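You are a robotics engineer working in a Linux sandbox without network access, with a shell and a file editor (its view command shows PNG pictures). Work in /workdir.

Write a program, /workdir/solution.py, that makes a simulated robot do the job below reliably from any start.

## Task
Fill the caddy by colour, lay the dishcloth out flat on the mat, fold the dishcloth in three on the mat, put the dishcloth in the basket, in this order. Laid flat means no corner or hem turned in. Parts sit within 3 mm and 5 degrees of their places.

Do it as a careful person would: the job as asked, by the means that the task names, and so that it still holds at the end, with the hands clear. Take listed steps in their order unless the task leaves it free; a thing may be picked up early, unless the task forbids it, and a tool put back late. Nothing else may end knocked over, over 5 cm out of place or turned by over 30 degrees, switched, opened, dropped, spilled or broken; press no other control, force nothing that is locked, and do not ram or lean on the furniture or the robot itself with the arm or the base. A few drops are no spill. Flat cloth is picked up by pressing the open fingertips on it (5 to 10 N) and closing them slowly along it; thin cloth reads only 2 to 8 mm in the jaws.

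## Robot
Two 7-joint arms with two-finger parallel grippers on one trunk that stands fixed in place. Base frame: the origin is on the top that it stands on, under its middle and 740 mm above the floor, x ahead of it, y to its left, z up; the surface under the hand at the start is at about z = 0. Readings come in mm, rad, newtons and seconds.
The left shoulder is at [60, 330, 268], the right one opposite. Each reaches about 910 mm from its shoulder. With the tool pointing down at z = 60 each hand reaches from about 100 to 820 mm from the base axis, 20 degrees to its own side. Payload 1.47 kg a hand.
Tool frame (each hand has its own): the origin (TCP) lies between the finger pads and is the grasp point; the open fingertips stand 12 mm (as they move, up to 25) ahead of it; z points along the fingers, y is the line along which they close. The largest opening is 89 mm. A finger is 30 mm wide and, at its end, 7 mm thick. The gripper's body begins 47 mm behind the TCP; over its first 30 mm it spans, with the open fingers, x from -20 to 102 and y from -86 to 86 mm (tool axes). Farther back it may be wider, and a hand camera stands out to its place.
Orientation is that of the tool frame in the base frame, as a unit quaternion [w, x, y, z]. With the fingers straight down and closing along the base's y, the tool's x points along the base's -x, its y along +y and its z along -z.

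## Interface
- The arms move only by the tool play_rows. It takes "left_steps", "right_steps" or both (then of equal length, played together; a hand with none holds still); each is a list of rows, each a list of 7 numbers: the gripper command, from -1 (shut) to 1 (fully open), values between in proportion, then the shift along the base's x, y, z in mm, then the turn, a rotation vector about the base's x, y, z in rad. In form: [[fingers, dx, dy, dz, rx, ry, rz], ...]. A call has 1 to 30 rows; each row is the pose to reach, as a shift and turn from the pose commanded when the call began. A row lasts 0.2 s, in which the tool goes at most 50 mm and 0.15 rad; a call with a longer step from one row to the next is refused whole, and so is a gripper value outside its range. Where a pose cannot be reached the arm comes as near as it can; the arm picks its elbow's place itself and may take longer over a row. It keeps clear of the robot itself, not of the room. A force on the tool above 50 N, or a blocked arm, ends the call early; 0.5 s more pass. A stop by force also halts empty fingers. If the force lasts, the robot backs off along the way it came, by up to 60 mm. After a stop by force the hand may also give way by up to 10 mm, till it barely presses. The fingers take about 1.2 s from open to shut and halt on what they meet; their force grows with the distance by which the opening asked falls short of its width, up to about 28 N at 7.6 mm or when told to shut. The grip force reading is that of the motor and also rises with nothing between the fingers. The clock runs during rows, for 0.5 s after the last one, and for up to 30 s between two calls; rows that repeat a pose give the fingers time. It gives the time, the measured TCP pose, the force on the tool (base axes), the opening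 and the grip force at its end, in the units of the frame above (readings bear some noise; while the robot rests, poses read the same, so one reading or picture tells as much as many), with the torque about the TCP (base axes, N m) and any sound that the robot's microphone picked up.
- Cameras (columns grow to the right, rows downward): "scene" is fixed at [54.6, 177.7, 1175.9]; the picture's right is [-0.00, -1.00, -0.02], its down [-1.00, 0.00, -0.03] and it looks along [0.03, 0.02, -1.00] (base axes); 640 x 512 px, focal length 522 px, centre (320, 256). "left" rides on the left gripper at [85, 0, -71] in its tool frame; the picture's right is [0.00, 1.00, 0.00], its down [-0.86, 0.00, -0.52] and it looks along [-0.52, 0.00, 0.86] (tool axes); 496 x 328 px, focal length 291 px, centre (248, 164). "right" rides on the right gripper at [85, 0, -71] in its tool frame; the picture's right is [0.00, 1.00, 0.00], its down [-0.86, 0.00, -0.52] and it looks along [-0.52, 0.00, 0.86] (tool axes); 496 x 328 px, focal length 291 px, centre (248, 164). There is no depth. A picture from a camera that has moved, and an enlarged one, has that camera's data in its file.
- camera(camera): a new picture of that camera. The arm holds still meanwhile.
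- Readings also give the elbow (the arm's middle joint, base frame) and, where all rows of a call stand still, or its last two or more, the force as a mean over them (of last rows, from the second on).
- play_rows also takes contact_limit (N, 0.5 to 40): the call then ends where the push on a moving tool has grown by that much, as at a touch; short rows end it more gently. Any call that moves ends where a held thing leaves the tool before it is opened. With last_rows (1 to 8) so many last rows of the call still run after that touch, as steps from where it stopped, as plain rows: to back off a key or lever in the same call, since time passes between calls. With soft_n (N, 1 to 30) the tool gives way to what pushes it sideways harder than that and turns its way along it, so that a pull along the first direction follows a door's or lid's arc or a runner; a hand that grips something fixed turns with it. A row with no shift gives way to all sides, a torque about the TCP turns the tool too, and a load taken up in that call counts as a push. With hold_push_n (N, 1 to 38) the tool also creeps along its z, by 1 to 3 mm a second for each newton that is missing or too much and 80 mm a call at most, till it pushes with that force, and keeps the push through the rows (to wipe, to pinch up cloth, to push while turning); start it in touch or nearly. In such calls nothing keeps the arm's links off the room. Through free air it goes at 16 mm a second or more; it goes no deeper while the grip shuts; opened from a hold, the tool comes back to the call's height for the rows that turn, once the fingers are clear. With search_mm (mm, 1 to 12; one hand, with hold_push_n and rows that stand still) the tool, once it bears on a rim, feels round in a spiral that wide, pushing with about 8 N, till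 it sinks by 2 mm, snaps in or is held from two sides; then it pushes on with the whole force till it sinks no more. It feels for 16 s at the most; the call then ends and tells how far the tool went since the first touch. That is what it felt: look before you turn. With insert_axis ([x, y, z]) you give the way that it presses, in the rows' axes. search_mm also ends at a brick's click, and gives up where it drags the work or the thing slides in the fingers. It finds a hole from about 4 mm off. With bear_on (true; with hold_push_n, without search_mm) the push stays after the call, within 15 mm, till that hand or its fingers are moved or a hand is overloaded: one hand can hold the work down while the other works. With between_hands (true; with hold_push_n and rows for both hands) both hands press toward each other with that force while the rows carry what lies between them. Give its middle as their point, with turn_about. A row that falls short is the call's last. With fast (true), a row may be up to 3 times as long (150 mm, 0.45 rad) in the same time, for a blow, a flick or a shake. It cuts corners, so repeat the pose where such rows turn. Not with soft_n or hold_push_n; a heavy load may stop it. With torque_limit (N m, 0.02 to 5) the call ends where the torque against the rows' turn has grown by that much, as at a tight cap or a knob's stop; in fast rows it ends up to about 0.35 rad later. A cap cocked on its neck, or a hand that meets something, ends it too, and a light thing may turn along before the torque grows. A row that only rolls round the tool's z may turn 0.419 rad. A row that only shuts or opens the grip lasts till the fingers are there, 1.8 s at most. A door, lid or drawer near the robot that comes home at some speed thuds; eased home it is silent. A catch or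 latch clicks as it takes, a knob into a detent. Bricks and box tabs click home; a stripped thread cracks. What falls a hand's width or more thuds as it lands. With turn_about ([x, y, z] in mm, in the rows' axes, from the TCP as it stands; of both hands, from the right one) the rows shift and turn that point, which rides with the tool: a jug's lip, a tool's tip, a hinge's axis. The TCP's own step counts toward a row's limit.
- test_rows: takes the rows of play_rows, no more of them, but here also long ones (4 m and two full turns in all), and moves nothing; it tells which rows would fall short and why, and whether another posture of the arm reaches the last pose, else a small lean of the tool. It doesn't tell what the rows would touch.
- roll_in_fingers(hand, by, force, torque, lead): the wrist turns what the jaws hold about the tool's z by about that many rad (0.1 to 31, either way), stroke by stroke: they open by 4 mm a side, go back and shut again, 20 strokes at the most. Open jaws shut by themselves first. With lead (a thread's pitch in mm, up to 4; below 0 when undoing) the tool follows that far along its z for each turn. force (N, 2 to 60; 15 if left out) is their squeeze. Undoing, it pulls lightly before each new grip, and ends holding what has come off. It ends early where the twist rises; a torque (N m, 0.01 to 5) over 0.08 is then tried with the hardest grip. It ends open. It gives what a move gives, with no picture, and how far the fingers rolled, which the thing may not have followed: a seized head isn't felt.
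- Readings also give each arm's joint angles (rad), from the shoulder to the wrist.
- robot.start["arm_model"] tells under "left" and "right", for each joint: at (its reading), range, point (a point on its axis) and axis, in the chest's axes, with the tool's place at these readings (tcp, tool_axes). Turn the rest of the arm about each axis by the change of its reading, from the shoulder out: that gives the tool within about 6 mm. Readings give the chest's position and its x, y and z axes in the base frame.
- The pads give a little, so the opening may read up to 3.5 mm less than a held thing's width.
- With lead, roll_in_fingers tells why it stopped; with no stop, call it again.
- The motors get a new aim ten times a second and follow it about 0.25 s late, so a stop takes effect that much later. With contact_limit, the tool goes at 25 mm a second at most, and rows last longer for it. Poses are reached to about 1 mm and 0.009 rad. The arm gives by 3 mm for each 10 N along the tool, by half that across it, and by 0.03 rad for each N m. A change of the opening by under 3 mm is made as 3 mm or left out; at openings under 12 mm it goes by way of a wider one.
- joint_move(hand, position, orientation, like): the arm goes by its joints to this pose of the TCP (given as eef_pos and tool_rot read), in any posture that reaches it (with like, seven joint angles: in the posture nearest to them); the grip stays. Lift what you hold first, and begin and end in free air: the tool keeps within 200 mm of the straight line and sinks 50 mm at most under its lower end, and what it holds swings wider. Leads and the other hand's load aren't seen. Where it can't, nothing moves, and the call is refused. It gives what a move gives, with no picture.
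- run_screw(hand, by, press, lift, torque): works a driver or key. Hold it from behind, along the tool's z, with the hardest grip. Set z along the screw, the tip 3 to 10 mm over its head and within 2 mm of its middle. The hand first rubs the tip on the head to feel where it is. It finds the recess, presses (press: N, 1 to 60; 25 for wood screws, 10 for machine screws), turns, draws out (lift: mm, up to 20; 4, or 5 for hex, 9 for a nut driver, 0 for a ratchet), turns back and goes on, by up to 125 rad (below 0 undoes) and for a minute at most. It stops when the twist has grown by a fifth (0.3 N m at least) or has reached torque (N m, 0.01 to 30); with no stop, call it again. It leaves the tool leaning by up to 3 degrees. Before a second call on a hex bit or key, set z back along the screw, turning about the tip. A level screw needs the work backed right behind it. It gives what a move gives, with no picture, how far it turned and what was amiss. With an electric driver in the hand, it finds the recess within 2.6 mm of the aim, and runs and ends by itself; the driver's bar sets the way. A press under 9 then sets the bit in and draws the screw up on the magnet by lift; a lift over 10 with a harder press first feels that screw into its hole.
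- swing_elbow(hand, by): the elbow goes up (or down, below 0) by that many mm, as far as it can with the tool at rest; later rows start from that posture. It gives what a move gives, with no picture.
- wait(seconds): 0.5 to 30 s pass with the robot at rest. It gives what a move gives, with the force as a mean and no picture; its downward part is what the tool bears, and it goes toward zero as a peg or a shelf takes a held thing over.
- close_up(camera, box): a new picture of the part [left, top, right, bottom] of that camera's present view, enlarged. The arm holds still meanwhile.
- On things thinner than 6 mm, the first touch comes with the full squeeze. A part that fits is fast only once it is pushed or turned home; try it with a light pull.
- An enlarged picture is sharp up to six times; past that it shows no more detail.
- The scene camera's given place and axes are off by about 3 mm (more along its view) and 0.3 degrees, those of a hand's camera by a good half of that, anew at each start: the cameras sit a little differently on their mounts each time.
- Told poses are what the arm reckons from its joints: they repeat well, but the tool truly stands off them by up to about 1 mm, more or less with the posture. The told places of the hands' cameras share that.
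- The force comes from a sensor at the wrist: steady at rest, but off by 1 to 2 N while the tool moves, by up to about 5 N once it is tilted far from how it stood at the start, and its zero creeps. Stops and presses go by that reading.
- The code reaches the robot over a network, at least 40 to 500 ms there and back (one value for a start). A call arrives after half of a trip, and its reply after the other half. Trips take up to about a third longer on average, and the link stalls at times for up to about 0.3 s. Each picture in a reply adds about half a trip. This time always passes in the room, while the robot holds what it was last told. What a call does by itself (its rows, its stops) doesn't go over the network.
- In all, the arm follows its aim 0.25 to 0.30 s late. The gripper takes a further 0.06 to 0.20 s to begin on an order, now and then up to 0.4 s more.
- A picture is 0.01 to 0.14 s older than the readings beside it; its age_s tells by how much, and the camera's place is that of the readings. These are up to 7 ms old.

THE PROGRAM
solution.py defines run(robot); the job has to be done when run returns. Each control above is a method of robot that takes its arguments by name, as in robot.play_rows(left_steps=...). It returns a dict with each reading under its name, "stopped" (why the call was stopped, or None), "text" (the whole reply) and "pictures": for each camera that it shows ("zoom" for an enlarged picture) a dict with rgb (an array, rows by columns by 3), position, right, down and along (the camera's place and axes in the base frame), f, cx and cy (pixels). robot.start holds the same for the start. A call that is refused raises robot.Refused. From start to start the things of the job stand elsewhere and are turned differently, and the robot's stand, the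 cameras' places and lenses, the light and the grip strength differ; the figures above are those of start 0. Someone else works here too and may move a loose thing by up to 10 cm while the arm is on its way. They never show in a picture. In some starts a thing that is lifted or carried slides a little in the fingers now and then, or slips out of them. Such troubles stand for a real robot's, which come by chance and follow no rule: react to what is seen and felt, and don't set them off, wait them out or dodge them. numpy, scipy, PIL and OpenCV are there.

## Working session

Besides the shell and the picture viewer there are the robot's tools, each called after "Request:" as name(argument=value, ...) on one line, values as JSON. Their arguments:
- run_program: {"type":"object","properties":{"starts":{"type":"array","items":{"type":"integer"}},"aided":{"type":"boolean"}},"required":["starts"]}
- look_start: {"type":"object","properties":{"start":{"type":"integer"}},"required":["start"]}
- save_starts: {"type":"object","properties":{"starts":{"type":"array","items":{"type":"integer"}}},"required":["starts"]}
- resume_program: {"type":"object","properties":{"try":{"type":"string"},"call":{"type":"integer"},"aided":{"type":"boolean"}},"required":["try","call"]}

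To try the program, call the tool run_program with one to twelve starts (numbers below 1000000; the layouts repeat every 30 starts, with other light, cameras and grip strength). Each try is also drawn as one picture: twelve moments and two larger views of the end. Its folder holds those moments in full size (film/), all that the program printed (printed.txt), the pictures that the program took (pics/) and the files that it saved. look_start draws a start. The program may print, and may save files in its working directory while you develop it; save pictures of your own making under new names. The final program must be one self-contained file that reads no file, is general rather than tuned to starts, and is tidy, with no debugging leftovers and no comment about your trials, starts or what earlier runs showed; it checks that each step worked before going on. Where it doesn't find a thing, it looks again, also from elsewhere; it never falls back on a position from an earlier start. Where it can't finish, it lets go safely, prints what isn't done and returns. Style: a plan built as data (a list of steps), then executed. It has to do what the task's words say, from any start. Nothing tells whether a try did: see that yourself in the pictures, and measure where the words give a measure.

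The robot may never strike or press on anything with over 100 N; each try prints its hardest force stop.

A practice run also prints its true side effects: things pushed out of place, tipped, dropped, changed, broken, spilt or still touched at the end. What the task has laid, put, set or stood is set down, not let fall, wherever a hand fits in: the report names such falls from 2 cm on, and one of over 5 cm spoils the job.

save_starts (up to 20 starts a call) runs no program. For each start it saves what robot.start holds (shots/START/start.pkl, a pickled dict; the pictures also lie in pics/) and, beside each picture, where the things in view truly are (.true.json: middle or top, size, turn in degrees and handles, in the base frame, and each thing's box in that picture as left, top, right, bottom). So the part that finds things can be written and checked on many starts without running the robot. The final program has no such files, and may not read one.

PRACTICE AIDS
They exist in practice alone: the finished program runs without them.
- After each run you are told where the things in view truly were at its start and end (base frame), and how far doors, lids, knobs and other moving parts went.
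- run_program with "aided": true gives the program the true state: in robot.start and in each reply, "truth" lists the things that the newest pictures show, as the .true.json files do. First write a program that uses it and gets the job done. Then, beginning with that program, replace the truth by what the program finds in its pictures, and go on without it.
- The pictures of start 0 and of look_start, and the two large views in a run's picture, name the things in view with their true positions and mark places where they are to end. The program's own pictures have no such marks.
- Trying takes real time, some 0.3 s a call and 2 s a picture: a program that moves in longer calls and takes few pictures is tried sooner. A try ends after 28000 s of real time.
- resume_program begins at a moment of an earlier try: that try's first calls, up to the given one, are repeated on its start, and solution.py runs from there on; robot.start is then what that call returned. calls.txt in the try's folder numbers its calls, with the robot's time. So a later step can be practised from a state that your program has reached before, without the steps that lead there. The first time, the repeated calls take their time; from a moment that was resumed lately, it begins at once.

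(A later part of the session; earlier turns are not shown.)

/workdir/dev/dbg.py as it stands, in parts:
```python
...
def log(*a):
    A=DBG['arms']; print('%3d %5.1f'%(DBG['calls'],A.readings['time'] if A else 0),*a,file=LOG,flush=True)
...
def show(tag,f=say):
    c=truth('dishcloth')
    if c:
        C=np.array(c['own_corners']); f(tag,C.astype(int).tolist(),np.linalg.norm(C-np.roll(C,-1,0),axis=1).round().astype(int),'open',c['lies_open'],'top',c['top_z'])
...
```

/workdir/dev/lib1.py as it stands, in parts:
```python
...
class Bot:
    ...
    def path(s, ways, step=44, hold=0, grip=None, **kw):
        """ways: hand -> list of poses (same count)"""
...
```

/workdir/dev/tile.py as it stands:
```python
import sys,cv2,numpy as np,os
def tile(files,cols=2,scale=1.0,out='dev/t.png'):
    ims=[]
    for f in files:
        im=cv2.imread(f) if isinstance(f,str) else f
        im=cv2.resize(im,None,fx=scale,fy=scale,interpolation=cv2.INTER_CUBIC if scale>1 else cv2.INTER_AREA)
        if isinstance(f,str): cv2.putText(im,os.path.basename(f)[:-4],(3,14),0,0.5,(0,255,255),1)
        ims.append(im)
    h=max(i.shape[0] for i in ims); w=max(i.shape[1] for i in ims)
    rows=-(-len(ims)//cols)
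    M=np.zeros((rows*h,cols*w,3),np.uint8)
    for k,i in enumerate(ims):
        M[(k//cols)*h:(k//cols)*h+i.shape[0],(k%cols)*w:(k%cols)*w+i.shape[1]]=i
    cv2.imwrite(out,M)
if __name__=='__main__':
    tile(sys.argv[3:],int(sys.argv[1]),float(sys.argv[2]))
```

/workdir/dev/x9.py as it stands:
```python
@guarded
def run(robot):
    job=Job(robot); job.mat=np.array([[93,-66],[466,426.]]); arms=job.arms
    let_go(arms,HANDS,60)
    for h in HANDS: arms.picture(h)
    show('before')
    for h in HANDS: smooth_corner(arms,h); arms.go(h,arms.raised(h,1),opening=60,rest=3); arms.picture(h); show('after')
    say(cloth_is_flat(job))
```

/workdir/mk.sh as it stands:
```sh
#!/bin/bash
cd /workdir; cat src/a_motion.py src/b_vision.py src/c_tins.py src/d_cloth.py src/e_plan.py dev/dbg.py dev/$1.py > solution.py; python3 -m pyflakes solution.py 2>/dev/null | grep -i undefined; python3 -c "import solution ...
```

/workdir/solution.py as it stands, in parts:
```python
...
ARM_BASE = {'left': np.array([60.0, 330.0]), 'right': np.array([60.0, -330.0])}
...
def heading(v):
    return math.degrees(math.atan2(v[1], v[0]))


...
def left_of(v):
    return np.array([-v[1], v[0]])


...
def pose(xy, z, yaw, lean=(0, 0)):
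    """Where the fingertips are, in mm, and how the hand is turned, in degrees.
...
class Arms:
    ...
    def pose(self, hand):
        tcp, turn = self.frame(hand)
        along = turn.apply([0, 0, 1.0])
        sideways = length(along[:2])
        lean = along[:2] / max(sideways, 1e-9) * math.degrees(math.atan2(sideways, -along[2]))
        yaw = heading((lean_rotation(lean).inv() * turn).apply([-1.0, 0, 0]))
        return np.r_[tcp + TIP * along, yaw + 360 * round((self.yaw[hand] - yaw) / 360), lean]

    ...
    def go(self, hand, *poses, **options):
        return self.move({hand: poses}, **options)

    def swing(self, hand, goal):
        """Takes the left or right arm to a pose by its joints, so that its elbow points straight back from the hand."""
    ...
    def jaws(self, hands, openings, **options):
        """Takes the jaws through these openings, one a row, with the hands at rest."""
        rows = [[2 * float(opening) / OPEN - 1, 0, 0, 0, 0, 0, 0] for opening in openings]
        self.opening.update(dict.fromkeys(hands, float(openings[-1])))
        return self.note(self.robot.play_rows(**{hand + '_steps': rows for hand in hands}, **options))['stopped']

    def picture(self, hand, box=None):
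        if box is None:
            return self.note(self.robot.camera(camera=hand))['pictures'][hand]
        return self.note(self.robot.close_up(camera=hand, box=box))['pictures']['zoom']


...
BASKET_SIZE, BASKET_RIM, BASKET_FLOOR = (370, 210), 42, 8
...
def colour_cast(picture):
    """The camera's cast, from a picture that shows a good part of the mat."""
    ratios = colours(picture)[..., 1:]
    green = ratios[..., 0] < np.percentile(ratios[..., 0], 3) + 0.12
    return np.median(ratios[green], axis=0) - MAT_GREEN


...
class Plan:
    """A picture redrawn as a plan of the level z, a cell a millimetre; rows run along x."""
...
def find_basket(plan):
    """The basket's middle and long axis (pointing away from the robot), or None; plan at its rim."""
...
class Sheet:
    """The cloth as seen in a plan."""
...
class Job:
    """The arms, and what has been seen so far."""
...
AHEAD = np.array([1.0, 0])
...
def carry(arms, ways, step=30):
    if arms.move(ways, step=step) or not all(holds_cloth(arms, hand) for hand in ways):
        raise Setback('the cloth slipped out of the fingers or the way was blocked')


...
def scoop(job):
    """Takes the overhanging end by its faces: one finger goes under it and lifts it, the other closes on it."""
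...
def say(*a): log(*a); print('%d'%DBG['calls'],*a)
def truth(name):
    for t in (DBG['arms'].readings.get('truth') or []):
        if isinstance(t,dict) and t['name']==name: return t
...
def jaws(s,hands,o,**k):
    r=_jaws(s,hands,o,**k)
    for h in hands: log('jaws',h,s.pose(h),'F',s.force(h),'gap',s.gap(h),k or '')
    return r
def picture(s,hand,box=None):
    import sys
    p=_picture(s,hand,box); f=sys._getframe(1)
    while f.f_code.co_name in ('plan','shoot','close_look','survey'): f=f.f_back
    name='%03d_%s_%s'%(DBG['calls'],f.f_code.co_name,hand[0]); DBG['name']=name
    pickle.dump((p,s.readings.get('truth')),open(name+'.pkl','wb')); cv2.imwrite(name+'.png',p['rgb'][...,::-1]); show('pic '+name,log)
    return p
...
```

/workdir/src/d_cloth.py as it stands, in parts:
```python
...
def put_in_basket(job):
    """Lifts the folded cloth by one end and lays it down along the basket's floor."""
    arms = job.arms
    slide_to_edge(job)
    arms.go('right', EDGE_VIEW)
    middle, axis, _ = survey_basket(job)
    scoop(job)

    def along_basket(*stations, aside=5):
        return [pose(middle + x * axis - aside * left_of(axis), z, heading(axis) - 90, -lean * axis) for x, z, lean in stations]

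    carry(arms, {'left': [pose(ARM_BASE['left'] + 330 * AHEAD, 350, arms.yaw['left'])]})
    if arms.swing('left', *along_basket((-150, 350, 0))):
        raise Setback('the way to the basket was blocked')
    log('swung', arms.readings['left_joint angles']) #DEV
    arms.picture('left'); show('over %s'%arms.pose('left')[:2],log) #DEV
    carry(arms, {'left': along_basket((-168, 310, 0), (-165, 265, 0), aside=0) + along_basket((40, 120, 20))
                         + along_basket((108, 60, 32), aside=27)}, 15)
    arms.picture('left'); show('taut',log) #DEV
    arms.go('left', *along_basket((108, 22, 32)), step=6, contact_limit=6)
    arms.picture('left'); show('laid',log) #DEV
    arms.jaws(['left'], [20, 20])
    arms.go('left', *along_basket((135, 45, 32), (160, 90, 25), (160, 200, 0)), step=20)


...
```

```bash
cd /workdir; cat > dev/mk9.py <<'E'
import sys,pickle,glob,subprocess,numpy as np
sys.path.insert(0,'/workdir')
from solution import *
T={}
for run,s in (('052',47),('052',32),('052',41),('051',14),('051',24),('052',35)):
    d='runs/%s_start%d'%(run,s)
    sc=sorted(glob.glob(d+'/*scoop_l.pkl'))[0]
    fm=[f for f in sorted(glob.glob(d+'/*survey_mat_r.pkl')) if f<sc][-1]; fb=[f for f in sorted(glob.glob(d+'/*survey_basket_l.pkl')) if f<sc][-1]
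    p,_=pickle.load(open(fm,'rb')); q,_=pickle.load(open(fb,'rb'))
    sheet=Sheet(Plan(p,colour_cast(p),(300,180),(280,380),5)); end,out=far_end(sheet)
    b=find_basket(Plan(q,colour_cast(q),(230,590),(330,260),BASKET_RIM))
    T[round(q['f'],1)]=dict(end=end.tolist(),out=out.tolist(),cr=colour_cast(p).tolist(),cl=colour_cast(q).tolist(),m=b[0].tolist(),ax=b[1].tolist())
    print(s,fb)
open('dev/x9a.py','w').write('T=%r\n'%T)
E
./mk.sh x8; python3 dev/mk9.py; cat > dev/x9b.py <<'E'
class Fake:
    def matches(s,p): return True
@guarded
def run(robot):
    global far_end
    job=Job(robot); job.mat=np.array([[93,-66],[466,426.]]); arms=job.arms
    t=T[round(robot.start['pictures']['left']['f'],1)]
    job.cast={'left':np.array(t['cl']),'right':np.array(t['cr'])}; job.sheet=Fake()
    far_end=lambda s:(np.array(t['end']),np.array(t['out'])); middle,axis=np.array(t['m']),np.array(t['ax'])
    def rel(tag):
        arms.picture('left'); c=truth('dishcloth'); C=np.array(c['own_corners'])
        r=np.c_[(C[:,:2]-middle)@axis,(C[:,:2]-middle)@left_of(axis),C[:,2]].round().astype(int)
        say(tag,r.tolist(),c['lies_open'])
    def B(*stations, aside=5):
        return [pose(middle + x * axis - aside * left_of(axis), z, heading(axis) - 90, -lean * axis) for x, z, lean in stations]
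    before(); scoop(job)
    carry(arms, {'left': [pose(ARM_BASE['left'] + 330 * AHEAD, 350, arms.yaw['left'])]})
    arms.swing('left', *B((-150, 350, 0))); rel('over')
    variant(arms,B,rel)
    arms.jaws(['left'], [20, 20])
    arms.go('left', *B((135, 45, 32), (160, 90, 25), (160, 200, 0)), step=20); rel('end')
def before(): pass
E
cat > dev/v1.py <<'E'
def variant(arms,B,rel):
    carry(arms, {'left': B((-168, 310, 0), (-165, 265, 0), aside=0) + B((40, 120, 0))}, 15); rel('mid')
    carry(arms, {'left': B((104, 50, 0), aside=27)}, 15); rel('taut')
    carry(arms, {'left': B((106, 28, 0), aside=22)}, 15); rel('low')
    arms.go('left', *B((108, 22, 32)), step=6, contact_limit=6); rel('laid')
E
cat dev/x9a.py dev/x9b.py dev/v1.py > dev/x9.py; ./mk.sh x9
```

```text
47 runs/052_start47/214_survey_basket_l.pkl
32 runs/052_start32/217_survey_basket_l.pkl
41 runs/052_start41/207_survey_basket_l.pkl
14 runs/051_start14/094_survey_basket_l.pkl
24 runs/051_start24/098_survey_basket_l.pkl
35 runs/052_start35/199_survey_basket_l.pkl
```

Request:
resume_program(try="052_start47", call=214, aided=true)

```text
start 47: the program ran to its end; ended at 471 s after 23 calls; force stops 0; side effects: none; picture: runs/053_start47/film.png
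truly, at the start (base frame, mm): mint tin middle [223.0, -127.0, 36.0], turned 136.0 degrees; assam tin middle [439.0, -125.0, 36.0], turned 48.0 degrees; rooibos tin middle [127.0, -134.0, 36.0], turned 152.0 degrees; camomile tin middle [363.0, -122.0, 36.0], turned 68.0 degrees; jasmine tin middle [296.0, -131.0, 36.0], turned 100.0 degrees; dishcloth middle [311.0, 601.0, 23.0], its own corners [[181.0, 525.0, 9.0], [428.0, 546.0, 13.0], [441.0, 679.0, 9.0], [188.0, 673.0, 9.0]], 32% lying open; cloth basket top [284.0, 604.0, 8.0], turned 88.0 degrees; basket middle [284.0, 604.0, 21.0], turned 88.0 degrees; tea caddy middle [295.0, -225.0, 14.0], turned 90.0 degrees
truly, at the end (base frame, mm): mint tin middle [423.0, -230.0, 42.0], turned 136.0 degrees; assam tin middle [365.0, -232.0, 42.0], turned 48.0 degrees; rooibos tin middle [306.0, -234.0, 42.0], turned 154.0 degrees; camomile tin middle [248.0, -234.0, 42.0], turned 70.0 degrees; jasmine tin middle [190.0, -237.0, 42.0], turned 102.0 degrees; dishcloth middle [194.0, 596.0, 21.0], its own corners [[333.0, 650.0, 9.0], [347.0, 553.0, 9.0], [86.0, 491.0, 17.0], [62.0, 650.0, 23.0]], 34% lying open; mat top [280.0, 180.0, 3.0], turned 90.0 degrees; cloth basket top [284.0, 602.0, 8.0], turned 88.0 degrees; basket middle [284.0, 602.0, 21.0], turned 88.0 degrees; tea caddy middle [305.0, -222.0, 14.0], turned 91.0 degrees
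6 scooped 4.5 [520.6  19.2] 2
12 over [[-85, 64, 342], [-149, -26, 382], [-108, -91, 104], [-165, 55, 83]] 0.07
14 mid [[76, 75, 92], [40, -26, 152], [-125, -90, 7], [-193, 57, 1]] 0.29
16 taut [[133, 39, 13], [104, -48, 82], [-115, -87, 4], [-134, 71, 24]] 0.31
18 low [[136, 43, 9], [108, -43, 60], [-119, -90, 15], [-135, 69, 23]] 0.32
20 laid [[135, 59, 9], [125, -25, 49], [-118, -91, 17], [-136, 69, 23]] 0.32
23 end [[135, 59, 9], [146, -38, 9], [-117, -91, 17], [-136, 69, 23]] 0.34
```

```bash
cd /workdir; python3 - <<'E'
s=open('dev/mk9.py').read()
s=s.replace("T[round(q['f'],1)]=","T[float([l for l in open(d+'/log.txt') if 'pic '+fb.split('/')[-1][:-4] in l][0].split()[1])]=")
open('dev/mk9.py','w').write(s)
s=open('dev/x9b.py').read()
s=s.replace("t=T[round(robot.start['pictures']['left']['f'],1)]","t=T[min(T,key=lambda k:abs(k-robot.start['time']))]")
open('dev/x9b.py','w').write(s)
E
./mk.sh x8; python3 dev/mk9.py >/dev/null; cut -c1-60 dev/x9a.py; python3 -c "exec(open('dev/x9a.py').read()); print(list(T))"; cat dev/x9a.py dev/x9b.py dev/v1.py > dev/x9.py; ./mk.sh x9
```

```text
T={421.1: {'end': [523.0757041185836, 56.91484166670514], 'o
[421.1, 439.4, 427.1, 216.9, 221.4, 381.0]
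```

Request:
resume_program(try="052_start47", call=214, aided=true)

```text
start 47: the program ran to its end; ended at 475 s after 23 calls; force stops 0; side effects: none; picture: runs/054_start47/film.png
truly, at the start (base frame, mm): mint tin middle [223.0, -127.0, 36.0], turned 136.0 degrees; assam tin middle [439.0, -125.0, 36.0], turned 48.0 degrees; rooibos tin middle [127.0, -134.0, 36.0], turned 152.0 degrees; camomile tin middle [363.0, -122.0, 36.0], turned 68.0 degrees; jasmine tin middle [296.0, -131.0, 36.0], turned 100.0 degrees; dishcloth middle [311.0, 601.0, 23.0], its own corners [[181.0, 525.0, 9.0], [428.0, 546.0, 13.0], [441.0, 679.0, 9.0], [188.0, 673.0, 9.0]], 32% lying open; cloth basket top [284.0, 604.0, 8.0], turned 88.0 degrees; basket middle [284.0, 604.0, 21.0], turned 88.0 degrees; tea caddy middle [295.0, -225.0, 14.0], turned 90.0 degrees
truly, at the end (base frame, mm): mint tin middle [423.0, -230.0, 42.0], turned 136.0 degrees; assam tin middle [365.0, -232.0, 42.0], turned 48.0 degrees; rooibos tin middle [306.0, -234.0, 42.0], turned 154.0 degrees; camomile tin middle [248.0, -234.0, 42.0], turned 70.0 degrees; jasmine tin middle [190.0, -237.0, 42.0], turned 102.0 degrees; dishcloth middle [284.0, 599.0, 13.0], its own corners [[433.0, 672.0, 9.0], [421.0, 527.0, 10.0], [153.0, 526.0, 13.0], [155.0, 660.0, 37.0]], 35% lying open; mat top [280.0, 180.0, 3.0], turned 90.0 degrees; cloth basket top [284.0, 602.0, 8.0], turned 88.0 degrees; basket middle [284.0, 602.0, 21.0], turned 88.0 degrees; tea caddy middle [305.0, -222.0, 14.0], turned 91.0 degrees
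6 scooped 4.5 [524.5  44. ] 6
12 over [[-131, 86, 367], [-141, -62, 366], [-127, -82, 78], [-155, 59, 87]] 0.05
14 mid [[57, 89, 136], [45, -61, 136], [-133, -78, 10], [-174, 57, 27]] 0.27
16 taut [[119, 65, 67], [108, -84, 65], [-133, -78, 14], [-135, 57, 38]] 0.31
18 low [[137, 63, 39], [115, -77, 45], [-133, -78, 13], [-135, 56, 37]] 0.32
20 laid [[144, 75, 12], [130, -59, 30], [-133, -78, 13], [-135, 56, 37]] 0.33
23 end [[143, 76, 9], [135, -69, 10], [-133, -78, 13], [-135, 56, 37]] 0.35
```

Request:
resume_program(try="051_start14", call=94, aided=true)

```text
start 14: the program ran to its end; ended at 267 s after 23 calls; force stops 0; side effects: none; picture: runs/055_start14/film.png
truly, at the start (base frame, mm): mint tin middle [222.0, -125.0, 36.0], turned 125.0 degrees; assam tin middle [446.0, -120.0, 36.0], turned 46.0 degrees; rooibos tin middle [125.0, -138.0, 36.0], turned 153.0 degrees; camomile tin middle [359.0, -140.0, 36.0], turned 70.0 degrees; jasmine tin middle [295.0, -125.0, 36.0], turned 101.0 degrees; dishcloth middle [201.0, 572.0, 23.0], its own corners [[64.0, 510.0, 9.0], [312.0, 506.0, 13.0], [338.0, 637.0, 9.0], [87.0, 657.0, 9.0]], 32% lying open; cloth basket top [175.0, 578.0, 8.0], turned 82.0 degrees; basket middle [175.0, 578.0, 21.0], turned 82.0 degrees; tea caddy middle [295.0, -225.0, 14.0], turned 90.0 degrees
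truly, at the end (base frame, mm): mint tin middle [222.0, -125.0, 36.0], turned 125.0 degrees; assam tin middle [446.0, -120.0, 36.0], turned 46.0 degrees; rooibos tin middle [125.0, -138.0, 36.0], turned 153.0 degrees; camomile tin middle [359.0, -140.0, 36.0], turned 70.0 degrees; jasmine tin middle [295.0, -125.0, 36.0], turned 101.0 degrees; dishcloth middle [178.0, 588.0, 15.0], its own corners [[332.0, 618.0, 9.0], [290.0, 497.0, 15.0], [50.0, 570.0, 11.0], [48.0, 672.0, 30.0]], 34% lying open; mat top [280.0, 180.0, 3.0], turned 90.0 degrees; cloth basket top [175.0, 578.0, 8.0], turned 82.0 degrees; basket middle [175.0, 578.0, 21.0], turned 82.0 degrees; tea caddy middle [295.0, -225.0, 14.0], turned 90.0 degrees
6 scooped 4.1 [533.9  63.7] 12
12 over [[-96, 54, 369], [-120, -52, 353], [-136, -38, 72], [-173, 82, 95]] 0.07
14 mid [[71, 86, 135], [47, -64, 123], [-152, -28, 15], [-173, 77, 39]] 0.27
16 taut [[136, 60, 70], [110, -85, 49], [-123, -28, 11], [-138, 71, 32]] 0.31
18 low [[139, 65, 46], [112, -80, 32], [-123, -29, 11], [-139, 71, 31]] 0.32
20 laid [[149, 55, 9], [124, -62, 18], [-123, -29, 11], [-140, 71, 30]] 0.32
23 end [[149, 57, 9], [125, -68, 15], [-123, -29, 11], [-139, 71, 30]] 0.34
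```

```bash
cd /workdir; ls runs/055_start14/film | head -20; python3 dev/tile.py 3 1.0 runs/055_start14/*rel_l.png
```

```text
00_0s.png
01_24s.png
02_44s.png
03_64s.png
04_82s.png
05_100s.png
06_120s.png
07_144s.png
08_169s.png
09_200s.png
10_236s.png
11_267s.png
```

View /workdir/dev/t.png

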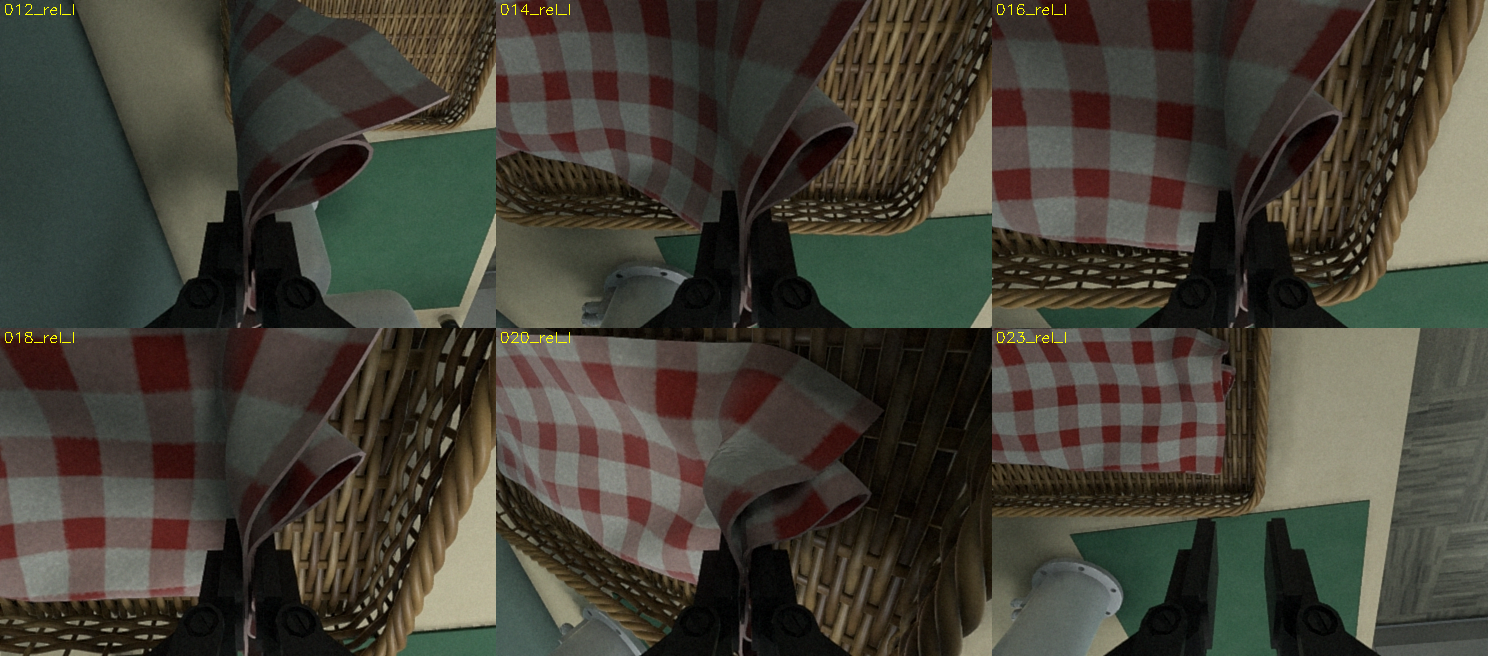

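```bash
cd /workdir; python3 - <<'E'
s=open('src/d_cloth.py').read()
old=s[s.index("    carry(arms, {'left': along_basket((-168, 310, 0)"):s.index("    arms.picture('left'); show('taut'")]
new='''    carry(arms, {'left': along_basket((-168, 310, 0), (-165, 265, 0), aside=0) + along_basket((40, 120, 0))
                         + along_basket((104, 50, 0), (106, 30, 0), aside=24)}, 15)
'''
s=s.replace(old,new)
open('src/d_cloth.py','w').write(s)
E
sed -n '/^def put_in_basket/,$p' src/d_cloth.py; ./mk.sh x8
```

```text
def put_in_basket(job):
    """Lifts the folded cloth by one end and lays it down along the basket's floor."""
    arms = job.arms
    slide_to_edge(job)
    arms.go('right', EDGE_VIEW)
    middle, axis, _ = survey_basket(job)
    scoop(job)

    def along_basket(*stations, aside=5):
        return [pose(middle + x * axis - aside * left_of(axis), z, heading(axis) - 90, -lean * axis) for x, z, lean in stations]

    carry(arms, {'left': [pose(ARM_BASE['left'] + 330 * AHEAD, 350, arms.yaw['left'])]})
    if arms.swing('left', *along_basket((-150, 350, 0))):
        raise Setback('the way to the basket was blocked')
    log('swung', arms.readings['left_joint angles']) #DEV
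    arms.picture('left'); show('over %s'%arms.pose('left')[:2],log) #DEV
    carry(arms, {'left': along_basket((-168, 310, 0), (-165, 265, 0), aside=0) + along_basket((40, 120, 0))
                         + along_basket((104, 50, 0), (106, 30, 0), aside=24)}, 15)
    arms.picture('left'); show('taut',log) #DEV
    arms.go('left', *along_basket((108, 22, 32)), step=6, contact_limit=6)
    arms.picture('left'); show('laid',log) #DEV
    arms.jaws(['left'], [20, 20])
    arms.go('left', *along_basket((135, 45, 32), (160, 90, 25), (160, 200, 0)), step=20)


def cloth_is_in_basket(job):
    middle, axis, sheet = survey_basket(job)
    return is_third(sheet, 0.22) and sheet.share_within(middle, axis, np.subtract(BASKET_SIZE, 10)) > 0.99
```

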